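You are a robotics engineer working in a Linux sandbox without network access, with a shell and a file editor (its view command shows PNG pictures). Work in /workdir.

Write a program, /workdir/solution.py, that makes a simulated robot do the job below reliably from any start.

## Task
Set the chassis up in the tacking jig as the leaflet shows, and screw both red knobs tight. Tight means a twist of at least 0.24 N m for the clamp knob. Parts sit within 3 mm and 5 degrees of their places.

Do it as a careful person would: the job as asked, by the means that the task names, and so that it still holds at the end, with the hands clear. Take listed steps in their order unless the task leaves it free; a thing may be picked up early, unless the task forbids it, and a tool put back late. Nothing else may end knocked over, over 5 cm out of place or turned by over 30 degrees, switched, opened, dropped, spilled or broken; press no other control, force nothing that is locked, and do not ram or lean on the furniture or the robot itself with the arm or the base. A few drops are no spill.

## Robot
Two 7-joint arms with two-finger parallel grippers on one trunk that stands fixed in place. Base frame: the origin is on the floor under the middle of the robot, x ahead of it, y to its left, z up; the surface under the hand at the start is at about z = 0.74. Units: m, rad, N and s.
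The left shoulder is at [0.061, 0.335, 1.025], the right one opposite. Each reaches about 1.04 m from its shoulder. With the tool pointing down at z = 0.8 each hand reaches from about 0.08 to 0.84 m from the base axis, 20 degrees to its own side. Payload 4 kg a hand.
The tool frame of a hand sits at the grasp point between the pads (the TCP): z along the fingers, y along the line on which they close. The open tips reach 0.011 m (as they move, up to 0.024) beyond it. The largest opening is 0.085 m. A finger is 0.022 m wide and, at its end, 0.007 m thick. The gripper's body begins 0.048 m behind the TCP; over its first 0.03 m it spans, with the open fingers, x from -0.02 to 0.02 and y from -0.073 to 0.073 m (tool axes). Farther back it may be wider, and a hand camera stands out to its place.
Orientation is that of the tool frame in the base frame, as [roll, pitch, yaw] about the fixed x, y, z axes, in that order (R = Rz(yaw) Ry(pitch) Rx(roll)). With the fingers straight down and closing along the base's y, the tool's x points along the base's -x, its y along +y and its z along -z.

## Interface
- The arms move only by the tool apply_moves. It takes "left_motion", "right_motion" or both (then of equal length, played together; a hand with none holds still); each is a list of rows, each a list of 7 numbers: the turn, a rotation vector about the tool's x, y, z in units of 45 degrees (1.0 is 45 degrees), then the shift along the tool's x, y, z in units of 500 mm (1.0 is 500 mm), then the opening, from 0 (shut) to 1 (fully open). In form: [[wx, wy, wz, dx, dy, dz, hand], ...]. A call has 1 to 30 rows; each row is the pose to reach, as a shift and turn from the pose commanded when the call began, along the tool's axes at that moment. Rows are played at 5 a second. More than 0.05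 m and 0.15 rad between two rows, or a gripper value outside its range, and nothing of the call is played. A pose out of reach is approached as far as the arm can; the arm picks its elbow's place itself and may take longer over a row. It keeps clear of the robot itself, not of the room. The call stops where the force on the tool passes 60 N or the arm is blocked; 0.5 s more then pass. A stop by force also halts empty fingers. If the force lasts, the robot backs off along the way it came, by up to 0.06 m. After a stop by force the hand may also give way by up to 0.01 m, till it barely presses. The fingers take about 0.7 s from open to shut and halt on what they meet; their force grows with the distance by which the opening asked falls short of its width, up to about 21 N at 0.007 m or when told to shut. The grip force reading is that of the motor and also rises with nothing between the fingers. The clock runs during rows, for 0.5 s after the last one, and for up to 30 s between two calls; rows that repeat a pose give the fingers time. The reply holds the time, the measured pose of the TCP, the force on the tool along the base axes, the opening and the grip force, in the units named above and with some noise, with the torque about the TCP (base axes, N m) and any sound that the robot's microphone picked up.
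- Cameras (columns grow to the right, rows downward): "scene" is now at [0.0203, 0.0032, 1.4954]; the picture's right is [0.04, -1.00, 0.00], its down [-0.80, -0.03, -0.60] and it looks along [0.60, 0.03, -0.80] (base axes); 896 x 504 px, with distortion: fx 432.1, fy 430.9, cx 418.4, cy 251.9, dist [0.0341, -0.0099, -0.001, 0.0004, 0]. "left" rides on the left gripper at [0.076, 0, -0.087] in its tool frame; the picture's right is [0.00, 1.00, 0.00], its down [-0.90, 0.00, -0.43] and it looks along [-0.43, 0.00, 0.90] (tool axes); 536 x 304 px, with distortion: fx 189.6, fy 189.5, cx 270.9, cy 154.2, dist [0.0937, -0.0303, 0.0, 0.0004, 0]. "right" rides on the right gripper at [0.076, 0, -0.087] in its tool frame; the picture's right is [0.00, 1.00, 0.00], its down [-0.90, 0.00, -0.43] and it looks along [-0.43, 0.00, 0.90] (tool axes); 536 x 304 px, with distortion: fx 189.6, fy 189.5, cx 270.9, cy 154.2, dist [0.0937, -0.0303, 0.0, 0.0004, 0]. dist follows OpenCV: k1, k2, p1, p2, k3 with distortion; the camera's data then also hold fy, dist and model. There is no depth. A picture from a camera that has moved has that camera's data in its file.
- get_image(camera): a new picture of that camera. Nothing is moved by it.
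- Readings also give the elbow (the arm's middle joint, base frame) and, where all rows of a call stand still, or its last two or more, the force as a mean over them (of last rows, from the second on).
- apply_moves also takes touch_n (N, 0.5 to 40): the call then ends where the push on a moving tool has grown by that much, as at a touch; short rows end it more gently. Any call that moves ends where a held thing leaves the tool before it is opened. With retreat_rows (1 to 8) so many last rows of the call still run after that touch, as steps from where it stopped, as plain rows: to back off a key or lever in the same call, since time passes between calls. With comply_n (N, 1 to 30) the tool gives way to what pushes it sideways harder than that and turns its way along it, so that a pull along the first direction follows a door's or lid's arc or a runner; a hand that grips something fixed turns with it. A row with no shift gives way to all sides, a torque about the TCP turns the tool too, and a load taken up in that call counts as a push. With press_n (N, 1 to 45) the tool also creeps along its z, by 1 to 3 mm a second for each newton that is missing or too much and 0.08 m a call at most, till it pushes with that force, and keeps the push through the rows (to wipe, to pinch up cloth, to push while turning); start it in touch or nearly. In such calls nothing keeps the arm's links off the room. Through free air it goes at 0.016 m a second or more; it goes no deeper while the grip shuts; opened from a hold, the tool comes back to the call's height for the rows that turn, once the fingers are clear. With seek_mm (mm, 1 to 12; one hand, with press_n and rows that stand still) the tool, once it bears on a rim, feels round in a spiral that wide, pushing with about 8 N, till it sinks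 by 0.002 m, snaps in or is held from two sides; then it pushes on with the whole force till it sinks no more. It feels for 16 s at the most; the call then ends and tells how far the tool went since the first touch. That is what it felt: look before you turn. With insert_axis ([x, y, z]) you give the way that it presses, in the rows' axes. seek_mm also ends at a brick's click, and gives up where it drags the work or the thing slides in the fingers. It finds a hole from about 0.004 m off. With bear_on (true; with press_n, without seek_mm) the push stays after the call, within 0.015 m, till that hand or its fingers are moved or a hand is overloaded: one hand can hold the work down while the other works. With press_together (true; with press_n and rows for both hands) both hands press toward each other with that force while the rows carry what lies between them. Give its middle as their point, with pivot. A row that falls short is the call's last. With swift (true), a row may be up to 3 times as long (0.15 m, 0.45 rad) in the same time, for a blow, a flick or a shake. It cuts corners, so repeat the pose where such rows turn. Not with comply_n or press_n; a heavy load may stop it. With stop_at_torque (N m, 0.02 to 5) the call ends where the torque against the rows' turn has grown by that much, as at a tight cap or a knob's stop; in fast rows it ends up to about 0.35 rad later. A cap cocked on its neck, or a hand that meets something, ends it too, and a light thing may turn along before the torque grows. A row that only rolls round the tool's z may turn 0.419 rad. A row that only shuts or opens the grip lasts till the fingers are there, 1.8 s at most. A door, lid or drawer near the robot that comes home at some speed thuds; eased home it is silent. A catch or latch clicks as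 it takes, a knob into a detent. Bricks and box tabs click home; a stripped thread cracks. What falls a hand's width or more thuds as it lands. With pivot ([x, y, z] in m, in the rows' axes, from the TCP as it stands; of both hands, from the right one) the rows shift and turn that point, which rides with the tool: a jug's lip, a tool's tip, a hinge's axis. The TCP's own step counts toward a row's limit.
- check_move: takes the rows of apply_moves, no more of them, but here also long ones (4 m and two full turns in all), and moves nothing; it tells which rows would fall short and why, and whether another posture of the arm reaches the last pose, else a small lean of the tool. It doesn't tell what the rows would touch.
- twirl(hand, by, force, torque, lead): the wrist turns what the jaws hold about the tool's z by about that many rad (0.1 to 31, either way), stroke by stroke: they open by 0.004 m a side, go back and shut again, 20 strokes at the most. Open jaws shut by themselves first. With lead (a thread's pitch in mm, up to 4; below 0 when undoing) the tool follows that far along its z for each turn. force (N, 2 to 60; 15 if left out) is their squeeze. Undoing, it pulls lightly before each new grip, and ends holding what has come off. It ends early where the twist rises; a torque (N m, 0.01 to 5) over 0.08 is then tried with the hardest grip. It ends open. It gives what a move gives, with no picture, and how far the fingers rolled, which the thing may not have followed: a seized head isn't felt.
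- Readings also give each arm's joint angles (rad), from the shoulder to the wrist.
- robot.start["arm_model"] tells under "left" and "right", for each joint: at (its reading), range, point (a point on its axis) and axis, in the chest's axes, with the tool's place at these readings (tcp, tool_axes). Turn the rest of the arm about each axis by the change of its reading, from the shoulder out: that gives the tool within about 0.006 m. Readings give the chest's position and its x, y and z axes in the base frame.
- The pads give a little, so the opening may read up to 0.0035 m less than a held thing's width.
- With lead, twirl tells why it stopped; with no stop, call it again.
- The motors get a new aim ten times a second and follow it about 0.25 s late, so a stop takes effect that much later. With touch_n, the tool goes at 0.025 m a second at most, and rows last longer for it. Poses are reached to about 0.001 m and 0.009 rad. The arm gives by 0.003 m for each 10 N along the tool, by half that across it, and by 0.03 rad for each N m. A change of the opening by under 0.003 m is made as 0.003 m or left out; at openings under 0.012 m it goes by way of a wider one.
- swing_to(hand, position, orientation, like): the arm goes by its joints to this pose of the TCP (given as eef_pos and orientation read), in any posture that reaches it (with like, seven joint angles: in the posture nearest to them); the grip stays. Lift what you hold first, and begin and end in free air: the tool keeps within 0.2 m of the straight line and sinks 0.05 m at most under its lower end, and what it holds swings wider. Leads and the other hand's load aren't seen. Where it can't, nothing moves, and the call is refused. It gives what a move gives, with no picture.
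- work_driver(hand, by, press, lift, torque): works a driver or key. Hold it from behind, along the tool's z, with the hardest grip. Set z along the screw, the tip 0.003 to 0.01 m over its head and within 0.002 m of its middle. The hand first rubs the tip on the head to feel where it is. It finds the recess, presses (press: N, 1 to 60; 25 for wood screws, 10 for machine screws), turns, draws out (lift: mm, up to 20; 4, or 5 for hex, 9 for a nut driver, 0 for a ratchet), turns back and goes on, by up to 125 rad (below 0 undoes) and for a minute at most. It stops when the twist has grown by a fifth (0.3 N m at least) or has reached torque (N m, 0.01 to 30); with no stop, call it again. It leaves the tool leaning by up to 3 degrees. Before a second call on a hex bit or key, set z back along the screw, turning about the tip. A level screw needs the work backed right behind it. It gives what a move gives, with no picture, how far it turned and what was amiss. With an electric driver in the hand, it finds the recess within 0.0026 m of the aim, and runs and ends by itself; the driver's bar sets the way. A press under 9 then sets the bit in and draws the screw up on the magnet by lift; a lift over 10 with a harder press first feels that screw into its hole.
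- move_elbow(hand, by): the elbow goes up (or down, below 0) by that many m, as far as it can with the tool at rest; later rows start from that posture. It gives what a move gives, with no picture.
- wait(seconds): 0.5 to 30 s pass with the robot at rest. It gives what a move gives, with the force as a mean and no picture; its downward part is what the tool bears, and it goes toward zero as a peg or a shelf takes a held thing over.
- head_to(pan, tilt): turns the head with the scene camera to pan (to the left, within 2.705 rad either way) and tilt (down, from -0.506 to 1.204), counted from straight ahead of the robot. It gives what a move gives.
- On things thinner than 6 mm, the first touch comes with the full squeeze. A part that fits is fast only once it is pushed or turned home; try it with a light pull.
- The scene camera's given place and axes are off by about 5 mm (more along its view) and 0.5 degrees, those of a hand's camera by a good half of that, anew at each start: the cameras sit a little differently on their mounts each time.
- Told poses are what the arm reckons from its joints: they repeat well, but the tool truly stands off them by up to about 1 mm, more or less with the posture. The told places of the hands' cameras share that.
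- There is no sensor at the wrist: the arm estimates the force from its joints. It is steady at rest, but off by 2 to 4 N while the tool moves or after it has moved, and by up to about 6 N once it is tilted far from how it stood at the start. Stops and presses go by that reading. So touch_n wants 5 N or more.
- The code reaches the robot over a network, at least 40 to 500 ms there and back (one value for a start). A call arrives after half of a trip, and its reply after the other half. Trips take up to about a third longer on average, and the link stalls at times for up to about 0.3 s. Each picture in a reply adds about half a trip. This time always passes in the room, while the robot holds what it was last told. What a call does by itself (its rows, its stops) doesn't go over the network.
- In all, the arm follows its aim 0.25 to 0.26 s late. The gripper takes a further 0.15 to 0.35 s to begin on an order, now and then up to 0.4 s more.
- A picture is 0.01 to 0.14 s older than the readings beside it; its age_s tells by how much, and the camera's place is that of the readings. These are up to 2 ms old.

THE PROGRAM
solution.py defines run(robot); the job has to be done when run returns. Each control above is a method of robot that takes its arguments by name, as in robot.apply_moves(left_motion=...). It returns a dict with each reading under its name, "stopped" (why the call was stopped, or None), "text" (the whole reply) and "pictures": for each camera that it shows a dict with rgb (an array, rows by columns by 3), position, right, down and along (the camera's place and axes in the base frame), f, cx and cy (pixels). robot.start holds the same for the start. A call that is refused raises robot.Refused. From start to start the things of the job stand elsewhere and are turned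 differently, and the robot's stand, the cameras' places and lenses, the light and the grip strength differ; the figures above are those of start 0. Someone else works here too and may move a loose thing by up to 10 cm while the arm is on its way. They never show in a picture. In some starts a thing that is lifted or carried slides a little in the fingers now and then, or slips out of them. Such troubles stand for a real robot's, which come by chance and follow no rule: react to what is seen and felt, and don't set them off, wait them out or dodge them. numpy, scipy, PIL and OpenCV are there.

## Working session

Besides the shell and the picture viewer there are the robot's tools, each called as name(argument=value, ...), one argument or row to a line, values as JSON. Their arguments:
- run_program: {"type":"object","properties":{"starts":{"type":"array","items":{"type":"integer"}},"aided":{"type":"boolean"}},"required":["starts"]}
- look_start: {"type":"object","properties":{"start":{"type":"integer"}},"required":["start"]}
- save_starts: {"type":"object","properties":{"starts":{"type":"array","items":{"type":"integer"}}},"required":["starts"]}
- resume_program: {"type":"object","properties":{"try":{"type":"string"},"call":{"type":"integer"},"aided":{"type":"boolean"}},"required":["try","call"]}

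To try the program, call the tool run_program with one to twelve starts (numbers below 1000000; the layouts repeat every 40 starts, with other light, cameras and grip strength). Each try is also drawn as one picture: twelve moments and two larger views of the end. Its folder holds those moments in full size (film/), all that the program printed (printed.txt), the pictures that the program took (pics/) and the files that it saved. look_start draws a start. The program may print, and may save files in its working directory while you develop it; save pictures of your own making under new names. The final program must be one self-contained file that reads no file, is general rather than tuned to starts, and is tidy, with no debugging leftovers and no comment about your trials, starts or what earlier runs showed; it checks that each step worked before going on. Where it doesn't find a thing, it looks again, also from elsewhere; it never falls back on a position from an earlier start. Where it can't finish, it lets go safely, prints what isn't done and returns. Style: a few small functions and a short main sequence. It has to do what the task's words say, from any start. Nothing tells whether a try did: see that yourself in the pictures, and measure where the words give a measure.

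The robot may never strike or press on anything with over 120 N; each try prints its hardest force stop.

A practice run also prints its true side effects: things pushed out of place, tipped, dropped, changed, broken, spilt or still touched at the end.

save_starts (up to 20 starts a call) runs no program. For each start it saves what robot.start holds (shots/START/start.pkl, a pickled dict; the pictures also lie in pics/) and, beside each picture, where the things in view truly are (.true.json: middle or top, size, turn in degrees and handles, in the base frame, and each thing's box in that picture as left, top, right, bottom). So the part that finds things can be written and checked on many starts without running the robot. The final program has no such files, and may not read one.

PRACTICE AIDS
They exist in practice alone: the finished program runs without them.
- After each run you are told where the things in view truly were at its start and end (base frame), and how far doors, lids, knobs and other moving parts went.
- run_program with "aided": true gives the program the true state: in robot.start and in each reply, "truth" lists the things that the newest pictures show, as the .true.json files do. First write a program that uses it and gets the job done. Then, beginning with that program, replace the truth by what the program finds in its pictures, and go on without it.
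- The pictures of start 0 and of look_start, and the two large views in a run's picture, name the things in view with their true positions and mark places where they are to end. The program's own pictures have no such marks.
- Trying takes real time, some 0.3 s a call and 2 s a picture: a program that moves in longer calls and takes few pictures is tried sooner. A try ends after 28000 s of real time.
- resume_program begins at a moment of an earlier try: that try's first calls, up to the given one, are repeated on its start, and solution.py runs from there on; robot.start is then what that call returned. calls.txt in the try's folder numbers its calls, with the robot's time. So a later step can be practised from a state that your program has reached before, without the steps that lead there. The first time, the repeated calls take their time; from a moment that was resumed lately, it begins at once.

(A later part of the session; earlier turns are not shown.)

```bash
cd /workdir/dev; cat p2_vision.py p3_arm.py
```

```text
# ---------------------------------------------------------------- pictures

def sample(image, uv):
    uv = uv.astype(np.float32)
    flat_uv = uv.reshape(-1, uv.shape[-2], 2)
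    values = cv2.remap(image, flat_uv, None, cv2.INTER_LINEAR, borderMode=cv2.BORDER_CONSTANT)
    return values.reshape(uv.shape[:-1] + image.shape[2:])


def ramp(value, low, high):
    return np.clip((value - low) / (high - low), 0, 1).astype(np.float32)


class View:
    """One picture with its camera. `mount` is the camera's shift and turn from its told place."""

    def __init__(self, picture, mount=np.zeros(6), tool=None, gap=0.085):
        u, _, vt = np.linalg.svd(np.array([picture['right'], picture['down'], picture['along']]).T)
        self.told, self.mount, self.tool, self.gap = pose(picture['position'], u @ vt), mount, tool, gap
        self.focal = np.array([picture['f'], picture.get('fy', picture['f'])])
        self.centre = np.array([picture['cx'], picture['cy']])
        self.dist = np.array(picture.get('dist', np.zeros(5)), float)
        self.rgb = picture['rgb'].astype(np.float32)
        self.size = np.array(self.rgb.shape[1::-1])

    @property
    def camera(self):
        return self.told @ pose(self.mount[:3], turn(self.mount[3:]))

    @property
    def eye(self):
        return self.camera[:3, 3]

    def project(self, points):
        q = apply(inverse(self.camera), points)
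        x, y = np.moveaxis(q[..., :2] / np.maximum(q[..., 2:], 1e-3), -1, 0)
        r = np.minimum(x * x + y * y, 3.0)
        k1, k2, p1, p2, k3 = self.dist
        gain = 1 + r * (k1 + r * (k2 + r * k3))
        uv = [x * gain + 2 * p1 * x * y + p2 * (r + 2 * x * x), y * gain + p1 * (r + 2 * y * y) + 2 * p2 * x * y]
        return np.stack(uv, -1) * self.focal + self.centre

    def rays(self, uv):
        lens = np.c_[np.diag([*self.focal, 0])[:, :2], [*self.centre, 1]]
        xy = cv2.undistortPoints(np.reshape(uv, (-1, 1, 2)).astype(float), lens, self.dist).reshape(-1, 2)
        return np.c_[xy, np.ones(len(xy))] @ self.camera[:3, :3].T

    def on_level(self, uv, z):
        rays = self.rays(uv)
        return self.eye + rays * ((z - self.eye[2]) / np.minimum(rays[:, 2:], -1e-3))

    def behind_hand(self, points, margin):
        if self.tool is None:
            return np.zeros(len(points), bool)
        pads, rest = gripper(round(self.gap / MM))
        points, eye = apply(inverse(self.tool), points), apply(inverse(self.tool), self.eye)
        eye = eye + 0.03 * unit(points - eye)
        return pads.blocks(points, eye, margin) | rest.blocks(points, eye, margin)

    def clear(self):
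        """1 where the picture is not covered by the camera's own hand, else 0."""
        uv = np.stack(np.meshgrid(*(np.arange(1.5, n, 4) for n in self.size)), -1)
        covered = self.behind_hand(self.eye + self.rays(uv), 2 * MM).reshape(uv.shape[:2])
        return cv2.erode(cv2.resize(1 - covered.astype(np.float32), self.size), np.ones((5, 5))).round()

    def shows(self, points):
        return sample(self.clear, self.project(np.reshape(points, (-1, 3)))) > 0.99

    def logs(self):
        """Log colours, counted from the grey of the bench."""
        logs = np.log(self.rgb + 8)
        pixels = logs[::4, ::4][self.clear[::4, ::4] > 0]
        pixels = pixels[np.ptp(pixels, axis=1) <= max(np.percentile(np.ptp(pixels, axis=1), 20), 0.2)]
        return logs - np.median(pixels[pixels.mean(1) <= np.percentile(pixels.mean(1), 70)], axis=0)

    def directions(self):
        """Edge directions as doubled angles, of length 1 where the edge is distinct."""
        gy, gx = np.gradient(cv2.GaussianBlur(np.log(self.rgb + 25), (0, 0), 0.5), axis=(0, 1))
        doubled = np.dstack([(gx * gx - gy * gy).mean(2), 2 * (gx * gy).mean(2)])
        return doubled / ((gx * gx + gy * gy).mean(2, keepdims=True) + 0.035 ** 2)

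    def colours(self):
        """How much each pixel looks like each material, from 0 to 1."""
        light, warm, yellow = self.logs.mean(2), self.logs[..., 0] - self.logs[..., 1], self.logs[..., 1] - self.logs[..., 2]
        around = cv2.medianBlur(np.clip(128 + 60 * light, 0, 255).astype(np.uint8), 5) / np.float32(60)
        speckle = cv2.GaussianBlur(abs(light + 128 / 60 - around), (0, 0), 2)
        grey = ramp(-abs(warm + yellow), -0.4, -0.2) * ramp(light, -1.0, -0.6)
        return {'blue': ramp(-warm - yellow, 0.25, 0.5),
                'red': ramp(warm - 1.5 * abs(yellow), 0.12, 0.3),
                'copper': ramp(warm - 0.35 * yellow, 0.06, 0.2) * ramp(yellow, 0.15, 0.27),
                'brass': ramp(yellow - warm, 0.28, 0.42),
                'black': ramp(-light, 0.5, 0.9) * ramp(-abs(warm + yellow), -0.7, -0.4),
                'steel': ramp(speckle, 0.01, 0.05) * grey, 'grey': grey}


# ---------------------------------------------------------------- fitting edges

def find_edges(view, edges, reach):
    """Looks across each edge for the nearest strong step; gives normals, the steps' offsets and weights."""
    uv = view.project(edges[:, :3])
    along = unit(view.project(edges[:, :3] + 1e-4 * edges[:, 3:6]) - uv)
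    normal = along[:, ::-1] * (1, -1)
    outward = view.project(edges[:, :3] + 1e-4 * edges[:, 6:9]) - uv
    normal[(outward * normal).sum(1) < 0] *= -1
    s = np.arange(-reach - 1, reach + 1.01, 0.5)
    spots = uv[:, None] + s[:, None] * normal[:, None]
    profile = sum(sample(view.rgb, spots + k * along[:, None]) for k in (-0.8, 0, 0.8)) / 3
    drop = profile[:, :-2] - profile[:, 2:]
    step = np.where(edges[:, 9:] == 0, np.sqrt((drop ** 2).mean(2)), drop.mean(2) * edges[:, 9:])
    before, here, after = step[:, :-2], step[:, 1:-1], step[:, 2:]
    merit = np.sqrt(np.maximum(here, 0)) * (here >= before) * (here > after) * np.exp(-0.5 * (s[2:-2] / reach) ** 2)
    best = np.arange(len(uv)), merit.argmax(1)
    bend = np.minimum(before[best] - 2 * here[best] + after[best], -1e-6)
    offset = s[2:-2][best[1]] + np.clip(0.25 * (before[best] - after[best]) / bend, -0.5, 0.5)
    weight = np.clip((here[best] - 2.5) / 8, 0, 1) * (merit[best] > 0)
    return normal, (uv * normal).sum(1) + offset, weight


def fit(views, edges_of, points_of, start, spread, reaches):
    """Bends parameters until modelled edges lie on the pictures' edges.

    edges_of(x, view) gives the visible edges, points_of(x, view, points) carries them to the base frame.
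    Returns the parameters and the share of edges that were found in their place.
    """
    x, share = np.array(start, float), 0.0
    for reach in reaches:
        rows = []
        for view in views:
            edges = edges_of(x, view)
            if len(edges) < 4:
                continue
            normal, target, weight = find_edges(view, carried(points_of(x, view), edges), reach)
            miss = [(view.project(apply(points_of(x + dx, view), edges[:, :3])) * normal).sum(1) - target
                    for dx in (*np.diag(spread) * 1e-3, 0)]
            swell = 0.4 * (edges[:, 9] >= 0)  # blur makes an outline look a little too wide or too narrow
            rows.append(np.c_[(np.array(miss[:-1]) - miss[-1]).T * 1e3, swell, miss[-1], weight])
        if not rows:
            return x, 0.0
        rows = np.vstack(rows)
        J, miss, weight, step = rows[:, :-2], rows[:, -2], rows[:, -1], np.zeros(len(x) + 1)
        for scale in np.geomspace(0.6 * reach, max(0.15 * reach, 0.45), 6):
            w = weight / (1 + ((miss + J @ step) / scale) ** 2) ** 2 / 0.5 ** 2
            step = -np.linalg.solve(J.T @ (J * w[:, None]) + np.eye(len(step)), J.T @ (w * miss) + [*(x - start) / spread, 0])
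        x = x + step[:-1] * spread
        share = np.mean((weight > 0.1) & (abs(miss + J @ step) < 0.8))
    return x, share


def visible_edges(kind, T, view, others=()):
    """The edges of a thing at T, in its own frame, that neither the hand nor other things hide."""
    edges = SHAPES[kind].edges(apply(inverse(T), view.eye))
    points = apply(T, edges[:, :3])
    uv = view.project(points)
    seen = ((uv > 6) & (uv < view.size - 6)).all(1) & ~view.behind_hand(points, 1.5 * MM)
    for other in others:
        back = inverse(other.T)
        seen &= ~SHAPES[other.kind].blocks(apply(back, points), apply(back, view.eye))
    return edges[seen]


def fit_pose(kind, T, views, spread, reaches=(5, 3, 2, 2), others=(), axes=np.eye(3)):
    """Refines T by a shift and a turn in `axes`; spread gives their likely sizes in mm and degrees."""
    middle = apply(T, SHAPES[kind].middle)

    def placed(x, view=None):
        return shifted(turned(T, axes @ x[3:], middle), axes @ x[:3])

    spread = np.maximum(spread, 1e-3) * np.repeat([MM, DEG], 3)
    x, share = fit(views, lambda x, view: visible_edges(kind, placed(x), view, others), placed, np.zeros(6), spread, reaches)
    return placed(x), share


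# ---------------------------------------------------------------- searching the bench

CELL = 3 * MM
BENCH = np.stack(np.meshgrid(np.arange(0.2, 1.2, CELL), np.arange(-0.75, 0.7, CELL), indexing='ij'), -1)


def level(z):
    return np.dstack([BENCH, np.full(BENCH.shape[:2], z)])


def edge_map(views, z):
    """Edge directions on the level z (as doubled angles), averaged over the views."""
    total, count = 0, 0.3
    for view in views:
        uv = view.project(level(z))
        gray = cv2.GaussianBlur(np.log(sample(view.rgb, uv).mean(2) + 15), (0, 0), 0.7)
        valid = cv2.erode(sample(view.clear, uv), np.ones((5, 5))) > 0.99
        weight = valid * np.minimum(view.focal[0] * CELL / np.linalg.norm(level(z) - view.eye, axis=2) / 1.5, 1) ** 2
        gx, gy = np.gradient(gray)
        total = total + weight * (gx + 1j * gy) ** 2 / (gx * gx + gy * gy + 0.025 ** 2)
        count = count + weight
    return cv2.GaussianBlur(np.dstack([total.real / count, total.imag / count]).astype(np.float32), (0, 0), 0.8)


def search_bench(edges, views, z, yaws, allowed=1):
    """The best allowed place on the bench for level edges whose frame lies at height z, with its score."""
    edges = edges[abs(edges[:, 5]) < 0.5]
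    heights = edges[:, 2].round(4)
    maps = {h: edge_map(views, z + h) for h in np.unique(heights)}
    half = int(np.linalg.norm(edges[:, :2], axis=1).max() / CELL) + 2
    best = (-1, None)
    for yaw in yaws:
        turned, score = carried(flat(0, 0, 0, yaw * DEG), edges), 0
        for h, directions in maps.items():
            chosen = turned[heights == h]
            doubled = (chosen[:, 6] + 1j * chosen[:, 7]) ** 2
            kernel = np.zeros((2 * half + 1, 2 * half + 1, 2), np.float32)
            np.add.at(kernel, tuple((chosen[:, :2] / CELL + half).round().astype(int).T), np.c_[doubled.real, doubled.imag])
            score = score + sum(cv2.filter2D(directions[..., k], -1, kernel[..., k], borderType=cv2.BORDER_CONSTANT) for k in (0, 1))
        score = score * allowed / len(edges)
        cell = np.unravel_index(score.argmax(), score.shape)
        best = max(best, (score[cell], flat(*BENCH[cell], z, yaw * DEG)), key=lambda found: found[0])
    return best



# ---------------------------------------------------------------- arms

UPPER_ARM, FOREARM, WRIST_TO_TCP, REACH = 0.4208, 0.3143, 0.3095, 0.728
WIDE, CAMERA_PLACE = 0.085, (0.0764, 0, -0.0866)
EASY_POSTURE = [-1.05, 0.57, -0.63, 1.52, 0.35, 1.17, 0.35]


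class Arm:
    """One arm: where it is, what it can reach, and its plain moves."""

    def __init__(self, robot, side):
        self.robot, self.side, self.sign = robot, side, 1 if side == 'left' else -1
        self.shoulder = np.add(robot.start['chest position'], robot.start['arm_model'][side]['point'][1])
        self.home, self.parked = pose((0.44, self.sign * 0.62, 0.95), tool_axes(0)), False
        self.mount, self.bias = np.zeros(6), np.zeros(3)
        self.load, self.hold = None, None
        self.read(robot.start)
        self.aim, self.opening = self.T.copy(), min(self.gap, WIDE)
        self.tool_from_camera = inverse(pose(CAMERA_PLACE, self.T[:3, :3].T @ View(robot.start['pictures'][side]).told[:3, :3]))

    def read(self, reply):
        def get(name):
            return np.array(reply[f'{self.side}_{name}'], float)
        self.T = pose(get('eef_pos') + self.bias, Rotation.from_euler('xyz', get('orientation')).as_matrix())
        self.gap, self.joints = float(get('finger_gap')), get('joint angles')
        self.force, self.reply = get('ft_force'), reply  #DBG

    def wrist(self, T):
        return T[..., :3, 3] - WRIST_TO_TCP * T[..., :3, 2] - self.shoulder

    def elbow(self, T):
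        wrist = self.wrist(T)
        reach = np.linalg.norm(wrist, axis=-1, keepdims=True)
        along = np.minimum((reach ** 2 + UPPER_ARM ** 2 - FOREARM ** 2) / (2 * reach), UPPER_ARM)
        return along * wrist / reach + np.sqrt(UPPER_ARM ** 2 - along ** 2) * unit(Z - wrist * wrist[..., 2:] / reach ** 2)

    def posture(self, T):
        """Shoulder-to-wrist distance, wrist bend and hand roll at tool poses, with the elbow up."""
        wrist = self.wrist(T)
        x, y, z = np.einsum('...i,...ij->j...', unit(wrist - self.elbow(T)), T[..., :3, :3])
        return np.linalg.norm(wrist, axis=-1), np.arccos(np.clip(z, -1, 1)), np.arctan2(y, x)

    def elbow_lead(self, T):
        """How far the elbow is out from over the shoulder, where the arm may turn into its mirrored posture."""
        return (self.elbow(T) * unit(self.wrist(T) * (1, 1, 0))).sum(-1)

    def reaches(self, T, slack=0.0):
        reach, bend, roll = self.posture(T)
        return ((0.27 < reach) & (reach < REACH + 1e-4) & (18 * DEG - slack < bend) & (bend < 112 * DEG + slack / 2) &
                (abs(roll) < 142 * DEG + 2 * slack))

    def drawn_in(self, T):
        """T, moved level toward the shoulder if it lies beyond reach."""
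        wrist = self.wrist(T)
        excess = np.linalg.norm(wrist[:2]) - np.sqrt(REACH ** 2 - wrist[2] ** 2)
        return shifted(T, -max(excess, 0) * unit(wrist * (1, 1, 0)))

    def between(self, A, B, step=0.04):
        """Rows from A to B that turn the hand the way round that its last joint allows."""
        (h0, l0), (h1, l1) = heading_and_lean(A[:3, :3]), heading_and_lean(B[:3, :3])
        rolled = -self.sign * self.joints[6] if A is self.aim else 0
        roll = rolled + wrap(self.posture(A)[2] - rolled)
        free = self.posture(B)[2] - roll
        spin = free + wrap(h1 - h0 - free)
        n = int(max(np.linalg.norm(B[:3, 3] - A[:3, 3]) / step, np.hypot(spin, np.linalg.norm(l1 - l0)) / 0.125)) + 1
        return [self.drawn_in(pose(A[:3, 3] + (B[:3, 3] - A[:3, 3]) * t, tool_axes(h0 + spin * t, l0 + (l1 - l0) * t)))
                for t in np.arange(1, n + 1) / n]

    def call(self, control, aim=None, **arguments):
        """Calls a control that is to end at the aim, if it has one; tells why the robot stopped it, if it did."""
        try:
            reply = getattr(self.robot, control)(**arguments)
        except self.robot.Refused as refusal:
            raise Trouble(f'the robot refused a move: {refusal}') from None
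        self.read(reply)
        arrived = aim is not None and not reply['stopped'] and abs(self.T - aim)[:3, 3].max() < 4 * MM
        self.aim = aim.copy() if arrived else self.T
        return reply['stopped']

    def play(self, path, **options):
        """Plays tool poses as rows; tells why the robot stopped them, if it did."""
        for poses in np.array_split(path, -(-len(path) // 24)):
            steps = inverse(self.aim) @ poses
            rows = np.c_[turn_of(steps[:, :3, :3]) / (45 * DEG), steps[:, :3, 3] / 0.5, np.full(len(steps), self.opening / WIDE)]
            aim = None if 'press_n' in options else poses[-1]
            stopped = self.call('apply_moves', aim, **{f'{self.side}_motion': rows.tolist()}, **options)
            if self.load and self.gap < MM:
                part, self.load = self.load, None  # the arm has gone on for some rows since
                passed = poses[:np.linalg.norm((poses - self.T)[:, :3, 3], axis=1).argmin()]
                part.T, part.trail = self.T @ self.hold, list(passed[-3::-3][:2] @ self.hold)
                raise Trouble(f'the {part.kind} slipped out of the fingers', part)
            if stopped or self.aim is self.T:
                return stopped

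    def move(self, T, step=0.04, **options):
        return self.play(self.between(self.aim, T, step), **options)

    def grip(self, opening):
        self.opening = min(opening, WIDE)
        self.play([self.aim])

    def swing_home(self):
        self.call('swing_to', hand=self.side, position=self.home[:3, 3].tolist(), orientation=[np.pi, 0, 0],
                  like=EASY_POSTURE)

    def look(self):
        """A view from the hand; the readings are from then on counted as the camera's told place has them."""
        view = View(self.robot.get_image(camera=self.side)['pictures'][self.side], self.mount, gap=self.gap)
        view.tool = view.told @ self.tool_from_camera
        change = 0.7 * (view.tool - self.T)[:3, 3]
        self.bias, self.aim, self.T = self.bias + change, shifted(self.aim, change), view.tool
        return view
```

```bash
cd /workdir/dev; cat p4_find.py
```

```text
# ---------------------------------------------------------------- finding the things

def calibrate(views, jig):
    """Fits the mount that these views of one camera share, together with the jig's pose."""
    mount = views[0].mount

    def placed(x, view):
        mount[:] = x[4:]
        return shifted(jig, x[:3]) @ flat(0, 0, 0, x[3])

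    x, share = fit(views, lambda x, view: visible_edges('jig', placed(x, view), view), placed, np.zeros(10),
                   np.array([8 * MM, 8 * MM, 0.3 * MM, 2 * DEG] + [3 * MM] * 3 + [0.4 * DEG] * 3), (9, 7, 5, 3, 2, 2, 2))
    return placed(x, None), share


MATERIAL = {'bar': 'copper', 'strap': 'blue', 'knob': 'red', 'boss': 'brass', 'post': 'black', 'pin': 'steel', 'washer': 'steel'}
# The tilts about its x axis at which a thing can rest on a level floor, in degrees.
RESTS = {'bar': (0, 90), 'strap': (0, 90), 'knob': (0, 47, 90, 180), 'boss': (0, 90), 'post': (0, 90), 'pin': (0, 90, 102),
         'washer': (0,), 'channel': (0,), **dict.fromkeys(PLATES, (90,))}
LEAST_LIKENESS = {'bar': 0.58, 'strap': 0.58, 'knob': 0.55, 'boss': 0.42, 'post': 0.33, 'pin': 0.4, 'washer': 0.4, 'channel': 0.5,
                  **dict.fromkeys(PLATES, 0.55)}
TABLE = 0.74


class Thing:
    """A thing on the bench; it is askew if it does not simply rest on a level floor or stand in its slot."""

    def __init__(self, kind, T, askew=False):
        self.kind, self.T, self.askew, self.placed = kind, T, askew, False
        self.trail, self.searches = [], 0

    @property
    def middle(self):
        return apply(self.T, SHAPES[self.kind].middle)

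    @property
    def cloud(self):
        return apply(self.T, SHAPES[self.kind].cloud)

    @property
    def on_side(self):
        return self.kind in ('bar', 'strap') + PLATES and bool(abs(self.T[2, 1]) > 0.72)

    @property
    def on_head(self):
        return self.kind in PLATES and not self.on_side and bool(self.T[2, 2] < 0)


def cells(points, size):
    return (points[..., :2] - BENCH[0, 0]) / size


def height_map(things):
    """The height of the topmost thing over each square millimetre of the bench."""
    heights = np.full(np.multiply(BENCH.shape[:2], round(CELL / MM)), TABLE, np.float32)
    skins = [apply(thing.T, skin) for thing in things for skin in SHAPES[thing.kind].skins]
    for skin in sorted(skins, key=lambda points: points[:, 2].max()):
        hull = cv2.convexHull((cells(skin, MM)[:, ::-1] * 16).round().astype(np.int32))
        cv2.fillConvexPoly(heights, hull, float(skin[:, 2].max()), shift=4)
    return heights


def widened(heights, margin):
    return cv2.dilate(heights, cv2.getStructuringElement(cv2.MORPH_ELLIPSE, (2 * round(margin / MM) + 1,) * 2))


def height_at(heights, points):
    index = np.clip(cells(points, MM).round().astype(int), 0, np.subtract(heights.shape, 1))
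    return heights[index[..., 0], index[..., 1]]


def colour_maps(views, z, screens=()):
    """How much the level z looks like each material, averaged over the views that the screens leave free."""
    total, count, points = dict.fromkeys(views[0].colours, 0), 0.2, level(z)
    for view in views:
        uv = view.project(points)
        weight = sample(view.clear, uv) * np.minimum(0.36 / np.linalg.norm(points - view.eye, axis=2), 1) ** 3
        for screen in screens:
            corners = apply(screen.T, SHAPES[screen.kind].cloud) - view.eye
            shadow = view.eye + corners * np.clip((z - view.eye[2]) / np.minimum(corners[:, 2:], -1e-3), 1, 10)
            cv2.fillConvexPoly(weight, cv2.convexHull(cells(shadow, CELL)[:, ::-1].round().astype(np.int32)), 0)
        total = {name: total[name] + weight * sample(view.colours[name], uv) for name in total}
        count = count + weight
    return {name: total[name] / count for name in total}


def likely_spots(kind, maps, allowed, count):
    """The allowed places where the material of this kind is densest, or stands out most from what is around."""
    blur = max(0.3 * SHAPES[kind].radius, 4 * MM) / CELL
    near_by, around = (np.array([cv2.GaussianBlur(colours[MATERIAL[kind]], (0, 0), b) for colours in maps]) for b in (blur, 4 * blur))
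    spots = []
    for density in (near_by.max(0), (near_by - 0.8 * around).max(0)):
        peaks = allowed & (density == cv2.dilate(density, np.ones((9, 9)))) & (density > 0.04)
        spots += [spot for spot in BENCH[peaks][np.argsort(-density[peaks])[:count]]
                  if all(np.linalg.norm(spot - other) > 0.007 for other in spots)]
    return spots


def headings(kind, tilt, step):
    """The yaws in which a thing looks different when it is tilted by that much about its x axis."""
    if kind in ROUND and abs(np.sin(tilt)) < 0.1:
        return [0]
    either_way = kind in ('bar', 'boss', 'channel') and abs(np.sin(2 * tilt)) < 0.1
    return np.arange(0, 180 if either_way else 360, step) * DEG


def resting(kind, R, spot, floor=TABLE):
    """The pose with the axes R in which a thing rests on a level floor with its middle over the spot."""
    shape = SHAPES[kind]
    return pose(np.append(spot, floor - (shape.cloud @ R[2]).min()) - R @ shape.middle * (1, 1, 0), R)


def likeness(kind, T, views, others, shifts=np.zeros((1, 3))):
    """How well edges and colour in the views agree with a thing at T plus each of the shifts."""
    total, count = np.zeros(len(shifts)), 10.0
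    for view in views:
        edges = carried(T, visible_edges(kind, T, view, others))
        if len(edges) < 4:
            continue
        uv = view.project(edges[:, :3])
        along = unit(view.project(edges[:, :3] + 1e-4 * edges[:, 3:6]) - uv) @ (1, 1j)
        moved = (view.project(edges[:, :3].mean(0) + shifts) - view.project(edges[:, :3].mean(0)))[:, None]
        sharp = -(sample(view.directions, uv + moved) @ (1, 1j) * along.conj() ** 2).real
        inside = view.project(edges[:, :3] + 2.5 * MM * edges[:, 6:9] * np.where(edges[:, 9:] < 0, 1, -1))
        total += (0.7 * sharp + 0.3 * sample(view.colours[MATERIAL.get(kind, 'grey')], inside + moved)).sum(1)
        count += len(edges)
    return total / count


def best_views(views, point, count):
    return sorted((view for view in views if view.shows(point)[0]), key=lambda view: np.linalg.norm(view.eye - point))[:count]


def near(things, point, distance):
    return [thing for thing in things if np.linalg.norm((thing.middle - point)[:2]) < distance + SHAPES[thing.kind].radius]


def apart(kind, A, B):
    """The farthest that any point of a thing moves between two poses."""
    return np.linalg.norm(apply(A, SHAPES[kind].cloud) - apply(B, SHAPES[kind].cloud), axis=1).max()


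def on_uneven_ground(cloud, heights):
    return np.ptp(height_at(heights, cloud + np.array([(0, 0, 0), X, -X, Y, -Y])[:, None] * 3 * MM)) > 2.5 * MM


def propped(kind, T, heights):
    """Whether a thing at T touches the ground, and the ground is uneven enough to keep it tilted."""
    cloud = apply(T, SHAPES[kind].cloud)
    return (cloud[:, 2] - height_at(heights, cloud)).min() < 2.5 * MM and on_uneven_ground(cloud, heights)


def settle(kind, T, views, others, heights):
    """Fits a thing as resting level, or as clearly tilted where that agrees better with the views; gives pose and share."""
    T, share = fit_pose(kind, T, views, (3, 3, 0.3, 0, 0, 8), (3, 2, 2), others)
    tilted, better = fit_pose(kind, T, views, (3, 3, 3, 10, 10, 8), (4, 3, 2, 2), others)
    distinct = better > share + 0.1 and len(views) > 1 and apart(kind, T, tilted) > 2.5 * MM
    return (tilted, better - 0.1) if distinct and propped(kind, tilted, heights) else (T, share)


def times_missed(part, misses):
    return sum(miss.kind == part.kind and np.linalg.norm(miss.middle - part.middle) < 0.01 and
               abs(tilt_of(miss.T) - tilt_of(part.T)) < 25 * DEG for miss in misses)


def doubt(part, misses):
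    """What speaks against a find: few parts are overturned, and a hand may have missed one that seemed to lie just so."""
    return 0.03 * (part.T[2, 2] < 0.8) + 0.1 * min(times_missed(part, misses), 2)


def lattice(hx, hy, step):
    return np.stack(np.meshgrid(np.arange(-hx, hx + 1e-6, step), np.arange(-hy, hy + 1e-6, step), 0), -1).reshape(-1, 3)


def recognise(kind, spot, views, things, heights, misses):
    """The best pose for a thing of this kind close to the spot, with its likeness."""
    grid = lattice(0.5 * SHAPES[kind].radius + 8 * MM, 12 * MM, 1.5 * MM)
    floors = np.unique(height_at(heights, np.append(spot, 0) + grid).round(3))[:3]
    point = np.append(spot, floors[0] + 8 * MM)
    views, others = best_views(views, point, 5), near(things, point, 0.05)
    fits = []
    for tilt in np.array(RESTS[kind]) * DEG:
        found = []
        for yaw in headings(kind, tilt, 15 if kind in ROUND else 6):
            T = resting(kind, turn(yaw * Z) @ turn(tilt * X), spot, floors[0])
            shifts = np.array([apply(flat(0, 0, floor - floors[0], yaw), grid) for floor in floors])
            scores = likeness(kind, T, views, [], np.vstack(shifts)).reshape(len(floors), -1)
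            found += [(score.max(), shifted(T, shift[score.argmax()])) for score, shift in zip(scores, shifts)]
        for _, T in sorted(found, key=lambda f: -f[0])[:2]:
            T, share = settle(kind, T, views, others, heights)
            score = likeness(kind, T, views, others)[0]
            fits.append((score + 0.25 * share - doubt(Thing(kind, T), misses), score, T))
    return max(fits, key=lambda f: f[0])[1:]


def leaning_poses(kind, spots, heights):
    """Axes in which a thing can come to rest on the ground, each with the places of its middle, over the spots, where it can."""
    shape = SHAPES[kind]
    points = (shape.cloud - shape.middle)[::len(shape.cloud) // 200 + 1]
    rolls = np.arange(-7.5, 61 if kind == 'channel' else 188, 7.5) * DEG
    pitches = np.array([0] if kind in ROUND else [-44, -32, -22, -14, -7, 0, 7, 14, 22, 32, 44]) * DEG
    ground, stride = widened(heights, MM).ravel(), np.array([heights.shape[1], 1])
    centres = cells(spots, MM).round().astype(int) @ stride
    for yaw in headings(kind, 90 * DEG, 15 if kind in ROUND else 5):
        axes = np.array([[turn(yaw * Z) @ turn(pitch * Y) @ turn(roll * X) for pitch in pitches] for roll in rolls])
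        turned_points = (points @ np.swapaxes(axes, -1, -2)).astype(np.float32)
        offsets = (turned_points[..., :2] / MM).round().astype(int) @ stride
        z = np.array([(ground.take(centre + offsets, mode='clip') - turned_points[..., 2]).max(-1) for centre in centres])
        stable = z < minimum_filter(z, (1, 3, 3)) + 0.2 * MM
        stable[:, [0, -1]] = False
        for roll, pitch in np.argwhere(stable.any(0)):
            yield axes[roll, pitch], np.c_[spots[:, :2], z[:, roll, pitch]][stable[:, roll, pitch]]


def rough_likeness(kind, R, middles, views):
    """Like likeness, for a thing with the axes R at many places, and without regard to what hides it."""
    shape, total, count = SHAPES[kind], np.zeros(len(middles)), 10
    for view in views:
        edges = shape.edges(shape.middle + (view.eye - middles.mean(0)) @ R)
        if len(edges) < 4:
            continue
        edges = carried(pose(-R @ shape.middle, R), edges[::len(edges) // 40 + 1])
        uv = view.project(middles[:, None] + edges[:, :3])
        along = unit(view.project(middles[:, None] + edges[:, :3] + 1e-4 * edges[:, 3:6]) - uv) @ (1, 1j)
        sharp = -(sample(view.directions, uv) @ (1, 1j) * along.conj() ** 2).real
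        colour = sample(view.colours[MATERIAL.get(kind, 'grey')], view.project(0.3 * middles[:, None] + 0.7 * (middles[:, None] + edges[:, :3])))
        total, count = total + ((0.7 * sharp + 0.3 * colour) * sample(view.clear, uv)).sum(1), count + len(edges)
    return total / count


def refit(kind, T, views, others):
    """Fits a thing that may lie any way; gives its likeness, to which hidden edges add little, and its pose."""
    T = fit_pose(kind, T, views, (3, 3, 3, 5, 5, 4), (5, 4, 3, 2, 2), others)[0]
    seen, whole = (sum(len(visible_edges(kind, T, view, hiding)) for view in views) for hiding in (others, ()))
    return 0.3 + (likeness(kind, T, views, others)[0] - 0.3) * seen / (whole + 20), T


def recognise_askew(kind, point, views, things, guesses):
    """Like recognise, but farther around the point, and for a thing that may lean on others or lie as guessed."""
    others, shifts, found = near(things, point, 0.16), lattice(4 * MM, 4 * MM, 4 * MM), []
    twins = [other.middle for other in others if other.kind == kind]
    for R, middles in leaning_poses(kind, point + lattice(0.072, 0.072, 0.012), height_map(things)):
        middles = (middles[:, None] + shifts).reshape(-1, 3)
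        scores = rough_likeness(kind, R, middles, views) - sum(np.linalg.norm(middles - twin, axis=1) < 0.015 for twin in twins)
        found.append((scores.max(), pose(middles[scores.argmax()] - R @ SHAPES[kind].middle, R)))
    STATE['found'] = sorted(found, key=lambda f: -f[0])  #DBG
    guesses = guesses + [T for _, T in sorted(found, key=lambda f: -f[0])[:40]]
    for _ in range(3):
        score, T = max((refit(kind, T, views, others) for T in guesses), key=lambda f: f[0])
        guesses = [turned(T, 5 * DEG * axis, Thing(kind, T).middle) for axis in (0 * Z, X, -X, Y, -Y, Z, -Z)]
        guesses += [T @ pose(by * MM * axis) for axis in (X, Z) for by in (-10, -5, 5, 10)]
    return score, T
```

```bash
cd /workdir/dev; cat p5_plan.py p6_move.py
```

```text
# ---------------------------------------------------------------- planning grips

# Width between the pads, the plane midway between them, and the patch that they can touch: half length, foot, top (mm).
GRIPS = {'bar': (16, 0, 54, 0, 12), 'strap': (25, 0, 40, 0, 10), 'channel': (2, 49, 19, 14, 40),
         'wall': (2, 0, 47, 0, 38), 'divider': (2, 0, 47, 0, 38), 'spine': (2, 0, 70, 0, 38),
         'pin': (16, 0, 0, 12, 20), 'boss': (16, 0, 0, 0, 16), 'post': (18, 0, 0, 12, 60),
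         'washer': (23, 0, 0, 0, 4), 'knob': (32, 0, 0, 8, 20)}
SIDE_GRIPS = {'bar': (12, -6, 54, -8, 8), 'strap': (10, -5, 40, -12.5, 12.5), **dict.fromkeys(PLATES, (38, -19, 47, -1, 1))}
MOVABLE = ('bar', 'strap', 'pin', 'boss', 'post', 'knob', 'channel')
Plan = collections.namedtuple('Plan', 'arm start width opening cost pick place', defaults=[None])


@functools.cache
def symmetries(kind):
    """The turns that leave a part looking the same."""
    yaws = range(0, 360, 15) if kind in ROUND else [0] if kind == 'strap' else [0, 180]
    turns = [flat(0, 0, 0, yaw * DEG) for yaw in yaws]
    if kind in ('bar', 'strap', 'boss', 'washer'):
        turns += [T @ pose(Z * SHAPES[kind].height, turn(np.pi * X)) for T in turns]
    return np.array(turns)


def grip_sizes(kind, on_side):
    return np.array((SIDE_GRIPS if on_side else GRIPS)[kind]) * MM


def edge_pinches():
    """Holds of a flat plate by its long edges, with the corners of the pads, since their flat ends would ride over it."""
    poses = [pose((s * x, -0.019, MM), tool_axes(side, s * 35 * DEG * Y)) @ pose((-s * np.cos(side) * 0.011, 0, -tip_length(0.038)))
             for x in (0.007, 0.042) for s in (-1, 1) for side in (0, np.pi)]
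    return pose(R=turn(-90 * DEG * X)) @ poses, np.repeat([0, 1.5], 4)


def end_pinches():
    """Holds of a lying boss by its flat ends."""
    poses = [pose((x * MM, 0, tip_length(0.016) - 5 * MM), tool_axes(side)) for x in (0, -5, 5) for side in (0, np.pi)]
    return pose(0.008 * Z, turn(90 * DEG * X)) @ poses, np.array([1, 1, 2, 2, 2, 2])


@functools.cache
def grips(kind, on_side, on_head):
    """Tool poses in the part's frame that hold it, each with a cost for a small or lopsided hold."""
    if on_side and kind in PLATES:
        return edge_pinches()
    width, plane, half, foot, top = grip_sizes(kind, on_side)
    upright = pose(Z * top, turn(np.pi * X)) if on_head else pose(R=turn(-90 * DEG * on_side * X))
    patch = np.stack(np.meshgrid(np.arange(-half, half + 1e-6, 2 * MM), plane, np.arange(foot + MM / 2, top, MM)), -1).reshape(-1, 3)
    ample = (10 if half else 1) * min(top - foot, 0.024) / MM
    steps = int((half + 0.01) / (4 * MM))
    tips = np.stack(np.meshgrid(np.arange(-steps, steps + 1) * 4 * MM, plane,
                                np.arange(max(foot - 0.0045, top - 0.028), top + 0.008, (1 if top - foot < 0.02 else 3) * MM)), -1).reshape(-1, 3)
    poses, costs = map(list, end_pinches() if kind == 'boss' else ((), ()))
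    most, balance = 180 if kind == 'knob' else 135 if kind in ROUND else 60, 0.011 if kind in PLATES else 0.04
    for side in [0] if kind in ROUND else [0, np.pi]:
        for pitch in [-4, 4, *np.arange(-most, most + 1, 7.5)]:
            R = tool_axes(side, Y * pitch * DEG)
            on_pad = (patch - tips[:, None]) @ R
            touched = (abs(on_pad[..., 0]) < 0.01) & (abs(on_pad[..., 2] + 0.019) < 0.0181)
            count = touched.sum(1) + 1e-6
            lopsided, off_pad = (touched * patch[:, 0]).sum(1) / count, (touched * on_pad[..., 0]).sum(1) / count
            cost = 2 * np.maximum(1 - count / ample, 0) ** 2 + (lopsided / balance) ** 2 + 0.4 * (off_pad / 0.008) ** 2 + 2 * (top - tips[:, 2])
            good = count > 0.24 * ample
            poses += [pose(tip - R[:, 2] * tip_length(width), R) for tip in tips[good]]
            costs += list(cost[good])
    return upright @ np.array(poses), np.array(costs)


class Room:
    """Tells where a hand has room to come down on a part; the tighter the margins, the higher the cost."""

    def __init__(self, others, part, other_hand=None):
        self.other_hand = None if other_hand is None else KDTree(other_hand)
        around, with_part = height_map(others), height_map(others + [part])
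        self.maps = [(widened(around, pads * MM), widened(with_part, rest * MM), cost)
                     for pads, rest, cost in ((1, 1, 4), (2, 5, 0.7), (4, 9, 0))]

    def tips_free(self, poses, width):
        tips = np.array([[x, y * (width / 2 + 3 * MM), tip_length(width)] for x in (-0.011, 0.011) for y in (-1, 1)])
        return above(self.maps[0][0], poses, tips, 0.9 * MM)

    def cost(self, poses, width, opening):
        pads, rest = gripper(round(opening / MM))
        pads = pads.cloud + Z * (tip_length(width) - tip_length(opening))
        costs, free = np.full(len(poses), np.inf), np.ones(len(poses), bool)
        if self.other_hand is not None:
            hands = [apply(T, np.vstack([pads, rest.cloud])) for T in poses]
            free = np.array([np.isinf(self.other_hand.query(hand, distance_upper_bound=0.009)[0]).all() for hand in hands])
        for for_pads, for_rest, cost in self.maps:
            free[free] = above(for_pads, poses[free], pads, 0.9 * MM) & above(for_rest, poses[free], rest.cloud, 4 * MM)
            costs[free] = cost
        return costs


def above(heights, poses, cloud, gap):
    points = cloud @ np.swapaxes(poses[..., :3, :3], -1, -2) + poses[..., None, :3, 3]
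    return (points[..., 2] > height_at(heights, points) + gap).all(-1)


def strain(arm, poses, easy_lean, rise):
    """A cost for leaning, rolling and stretching at tool poses; infinite where they or the way up are out of reach."""
    lean, camera_low = np.arccos(np.clip(-poses[..., 2, 2], -1, 1)), np.maximum(-poses[..., 2, 0], 0)
    reach, _, roll = arm.posture(poses)
    raised = poses.copy()
    raised[..., 2, 3] += rise
    cost = (lean / easy_lean) ** 2 + camera_low ** 2 + 0.04 * roll ** 2 + 0.3 * ramp(reach, 0.70, REACH)
    return np.where(arm.reaches(poses) & arm.reaches(raised) & (lean < 61 * DEG), cost, np.inf)


def swings(part):
    """The pose of a part, then poses into which closing fingers swing it; each with the width to span and a cost."""
    width, _, _, foot, top = grip_sizes(part.kind, part.on_side)
    yield part.T, width, 0
    if part.kind == 'spine' and not part.askew:
        for roll in (2, -2, 4, -4, 6, -6):
            yield part.T @ pose(R=turn(roll * DEG * X)), width + 0.004, (roll / 5) ** 2
    elif part.kind in ('bar', 'strap') or (part.kind in ('pin', 'post') and abs(part.T[2, 2]) < 0.5):
        pivot = apply(part.T, Z * (foot + top) / 2) if part.kind in ROUND else part.middle
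        for yaw in np.array([15, -15, 30, -30, 45, -45]) * DEG:
            yield turned(part.T, yaw * Z, pivot), (width + 0.026 * abs(np.sin(yaw))) / np.cos(yaw), 2 + 4 * yaw ** 2


def reach_costs(arm, tools, room, width, easy_lean, rise):
    free, costs = tools[..., 2, 2] < -0.48, np.full(tools.shape[:2], np.inf)
    free[free] = room.tips_free(tools[free], width)
    costs[free] = strain(arm, tools[free], easy_lean, rise)
    return costs


def cheapest_grip(costs, ends, width, opening, limit):
    """The grip under the cost limit that leaves the hand room at both ends, as (cost, pick, place), or None."""
    bound, best = costs + sum(strains.min(1) for _, _, strains in ends), None
    for k in np.argsort(bound)[:3000]:
        if bound[k] >= limit - 0.02:
            break
        total, chosen = costs[k], []
        for tools, room, strains in ends:
            usable = np.isfinite(strains[k])
            options = strains[k][usable] + room.cost(tools[k][usable], width, opening)
            total += options.min()
            chosen.append(tools[k][usable][options.argmin()])
            if total >= limit:
                break
        else:
            limit, best = total, (total, *chosen)
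    return best


def release_height(kind, entry):
    """How far above its target a part leaves the fingers, or a knob meets its stud."""
    return entry if kind == 'knob' and entry else 0.003 if kind in ('boss', 'washer') else 0


def plan_transfer(arms, part, others, target=None, entry=None, other_hand=None):
    """The easiest way for an arm to take the part, and to set it at the target if there is one; None if there is no way.

    A seat in the jig has an entry height, a place on the table has none.
    """
    kind, width, floor = part.kind, grip_sizes(part.kind, part.on_side)[0], height_map(others)
    poses, costs = grips(kind, part.on_side, part.on_head)
    if kind == 'knob' and entry:
        on_axis = abs(poses[:, 0, 3] + (poses[:, 2, 3] - 0.014) * poses[:, 0, 2]) < MM
        costs = np.where(on_axis & (poses[:, 2, 2] < -np.cos(8 * DEG)), costs + (poses[:, 0, 2] / 0.07) ** 2, np.inf)
    at_target = {arm: [] for arm in arms}
    if target is not None:
        easy_lean, way_in = (30 * DEG, entry - release_height(kind, entry) + 0.006) if entry else (45 * DEG, 0.02)
        target = shifted(target, Z * release_height(kind, entry))
        places, room = target @ symmetries(kind) @ poses[:, None], Room(others, Thing(kind, target))
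        at_target = {arm: [(places, room, reach_costs(arm, places, room, width, easy_lean, way_in))] for arm in arms}
    best, room = None, Room(others, part, other_hand)
    for start, span, extra in swings(part):
        if extra >= 2 and kind not in ROUND:
            costs = np.where(abs(poses[:, 0, 3] + tip_length(width) * poses[:, 0, 2]) < 0.013, costs, np.inf)
        if (best and extra >= best.cost) or (extra >= 2 and not above(floor, start, SHAPES[kind].cloud, -3 * MM)):
            continue
        picks = start @ symmetries(kind) @ poses[:, None]
        for arm in arms:
            ends = [(picks, room, reach_costs(arm, picks, room, width, 45 * DEG, 0.025))] + at_target[arm]
            for opening, tight in ((max(span + 0.011, 0.014), 0), (max(span + 0.006, 0.012), 0.5)):
                found = cheapest_grip(costs + extra + tight, ends, width, opening, best.cost if best else np.inf)
                if found:
                    best = Plan(arm, start, width, opening, *found)
    return best


def cost_of(plan):
    return plan.cost if plan else 99


# ---------------------------------------------------------------- getting about

class Cell:
    """The robot and what it knows of the bench."""

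    def __init__(self, robot):
        self.robot, self.arms = robot, [Arm(robot, 'left'), Arm(robot, 'right')]
        self.things, self.jig, self.misses, self.traces = [], None, [], []
        self.sweeps, self.rack_pulled = 0, False

    def other(self, arm):
        return self.arms[arm is self.arms[0]]

    def besides(self, part):
        return [thing for thing in self.things if thing is not part]

    def every(self, *kinds):
        return [thing for thing in self.things if thing.kind in kinds]

    def loose(self, *kinds):
        return [thing for thing in self.every(*kinds or GRIPS) if not thing.placed]

    def missing(self, kind):
        return (1 if kind in ('channel', 'spine') else 2) - len(self.every(kind))


def bulk(arm):
    """Points on the hand and its load, in the tool frame."""
    clouds = [shape.cloud for gap in {arm.gap, max(arm.gap, arm.opening)} for shape in gripper(round(gap / MM))]
    return np.vstack(clouds + ([apply(arm.hold, SHAPES[arm.load.kind].cloud)] if arm.load else []))


def route(cell, arm, T):
    """Rows that go up, across and down to T, no higher than the things on the bench require; None if there are none."""
    heights, cloud = widened(height_map(cell.besides(arm.load)), 0.011), bulk(arm)
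    if np.linalg.norm((T - arm.aim)[:2, 3]) > 0.15:
        heights = np.maximum(heights, TABLE + 0.065)
    clearance = 0.022 if arm.load else 0.012  # a load may slide down in the fingers
    for z in np.arange(max(arm.aim[2, 3], T[2, 3]), 1.2, 0.012):
        A, B = (arm.drawn_in(shifted(P, Z * (z - P[2, 3]))) for P in (arm.aim, T))
        out = ((A + B)[:3, 3] / 2 - arm.shoulder) * (1, 1, 0)
        ways = [arm.between(A, B)]
        for P in (A, B):
            via = pose(arm.shoulder * (1, 1, 0) + 0.52 * unit(out) + z * Z, tool_axes(heading_and_lean(P[:3, :3])[0]))
            ways.append(arm.between(A, via) + arm.between(via, B))
        lead = min(0.13, arm.elbow_lead(A), arm.elbow_lead(B)) - 0.015
        for way in ways[:1 if np.linalg.norm(A - B) < 0.2 and z < 1.0 else 3]:
            poses = np.array([A] + way)
            if (arm.reaches(poses[1:], 12 * DEG).all() and arm.elbow_lead(poses).min() > lead and
                    above(heights, poses, cloud, clearance).all()):
                return arm.between(arm.aim, A, 0.025) + [A] + way + [B] + arm.between(B, T, 0.025)


def travel(cell, arm, T):
    """Takes an arm to T with the other one out of its way; an awkward posture is first set right at the side."""
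    if not cell.other(arm).parked:
        park(cell, cell.other(arm))
    for last_try in (False, True):
        path = arm.joints[5] >= 0 and route(cell, arm, T)
        if not path:
            log('AWKWARD', arm.side, arm.T[:3, 3], np.array(arm.posture(arm.T)), T[:3, 3], np.array(arm.posture(T)), arm.joints)  #DBG
            park(cell, arm)
            path = route(cell, arm, T)
        if not path:
            raise Trouble('no free way for the arm')
        arm.parked = False
        try:
            return drive(arm, path)
        except Trouble as trouble:
            if last_try or trouble.part or arm.joints[5] >= 0:
                raise


def drive(arm, path):
    """Plays a path, lets the arm settle, and makes sure that it has arrived."""
    def miss():
        return np.linalg.norm((arm.T - path[-1])[:3, 3])

    stopped = arm.play(path + path[-1:] * 2)
    if not stopped and miss() > 0.002:
        log('redrive', arm.side, (arm.T - path[-1])[:3, 3] * 1000, arm.joints)  #DBG
        arm.aim = arm.T
        stopped = arm.move(path[-1], 0.01)
    arm.aim = halfway(arm.aim, arm.T)  # rows count from the commanded pose, which the readings tell only roughly
    if stopped or miss() > 0.006:
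        log('drive', arm.side, arm.T[:3, 3] * 1000, path[-1][:3, 3] * 1000, arm.joints, stopped, said(arm))  #DBG
        raise Trouble(f'the {arm.side} arm did not get through: {stopped or "out of reach"}')


def park(cell, arm):
    """Takes an arm to the side, and back into an easy posture if it has drifted out of it."""
    path, free_air = route(cell, arm, arm.home), shifted(arm.aim, Z * max(0.98 - arm.aim[2, 3], 0))
    stopped = arm.play(path or arm.between(arm.aim, free_air, 0.025))
    if stopped:
        raise Trouble(f'the {arm.side} arm did not get to the side: {stopped}')
    if not path or abs(arm.joints - EASY_POSTURE).max() > 0.7:
        log('swing', arm.side, arm.joints)  #DBG
        arm.swing_home()
    arm.parked = True


def facing_axes(arm, point):
    """Tool axes with which the arm looks at a point with ease."""
    out = (point - arm.shoulder) * (1, 1, 0)
    lean = np.clip((np.linalg.norm(out) - 0.62) / WRIST_TO_TCP, 0.2, 0.8)
    return tool_axes(np.arctan2(out[1], out[0]), lean * np.cross(unit(out), Z))


def nearer_arm(cell, point):
    return min(cell.arms, key=lambda arm: np.linalg.norm(point - arm.shoulder))


def close_views(cell, arm, point, R, distance=0.075):
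    """Two views of a point with the tool axes R: one from aside, and then one along the fingers."""
    heights, cloud, views = widened(height_map(cell.besides(arm.load)), 0.008), bulk(arm), []
    for offsets in ([(-0.04, 0.055, -0.02), (-0.04, -0.055, -0.02), (0, 0.055, -0.03), (0, -0.055, -0.03)], [(0, 0, 0)]):
        options = [arm.drawn_in(pose(point + R @ (offset - Z * (distance + more)) + Z * more, R))
                   for more in np.arange(0, 0.16, 0.01) for offset in offsets]
        T = next((T for T in options if arm.reaches(T, 8 * DEG) and above(heights, T, cloud, 0.008)), None)
        if T is not None:
            travel(cell, arm, T)
            views.append(arm.look())
    return views
```

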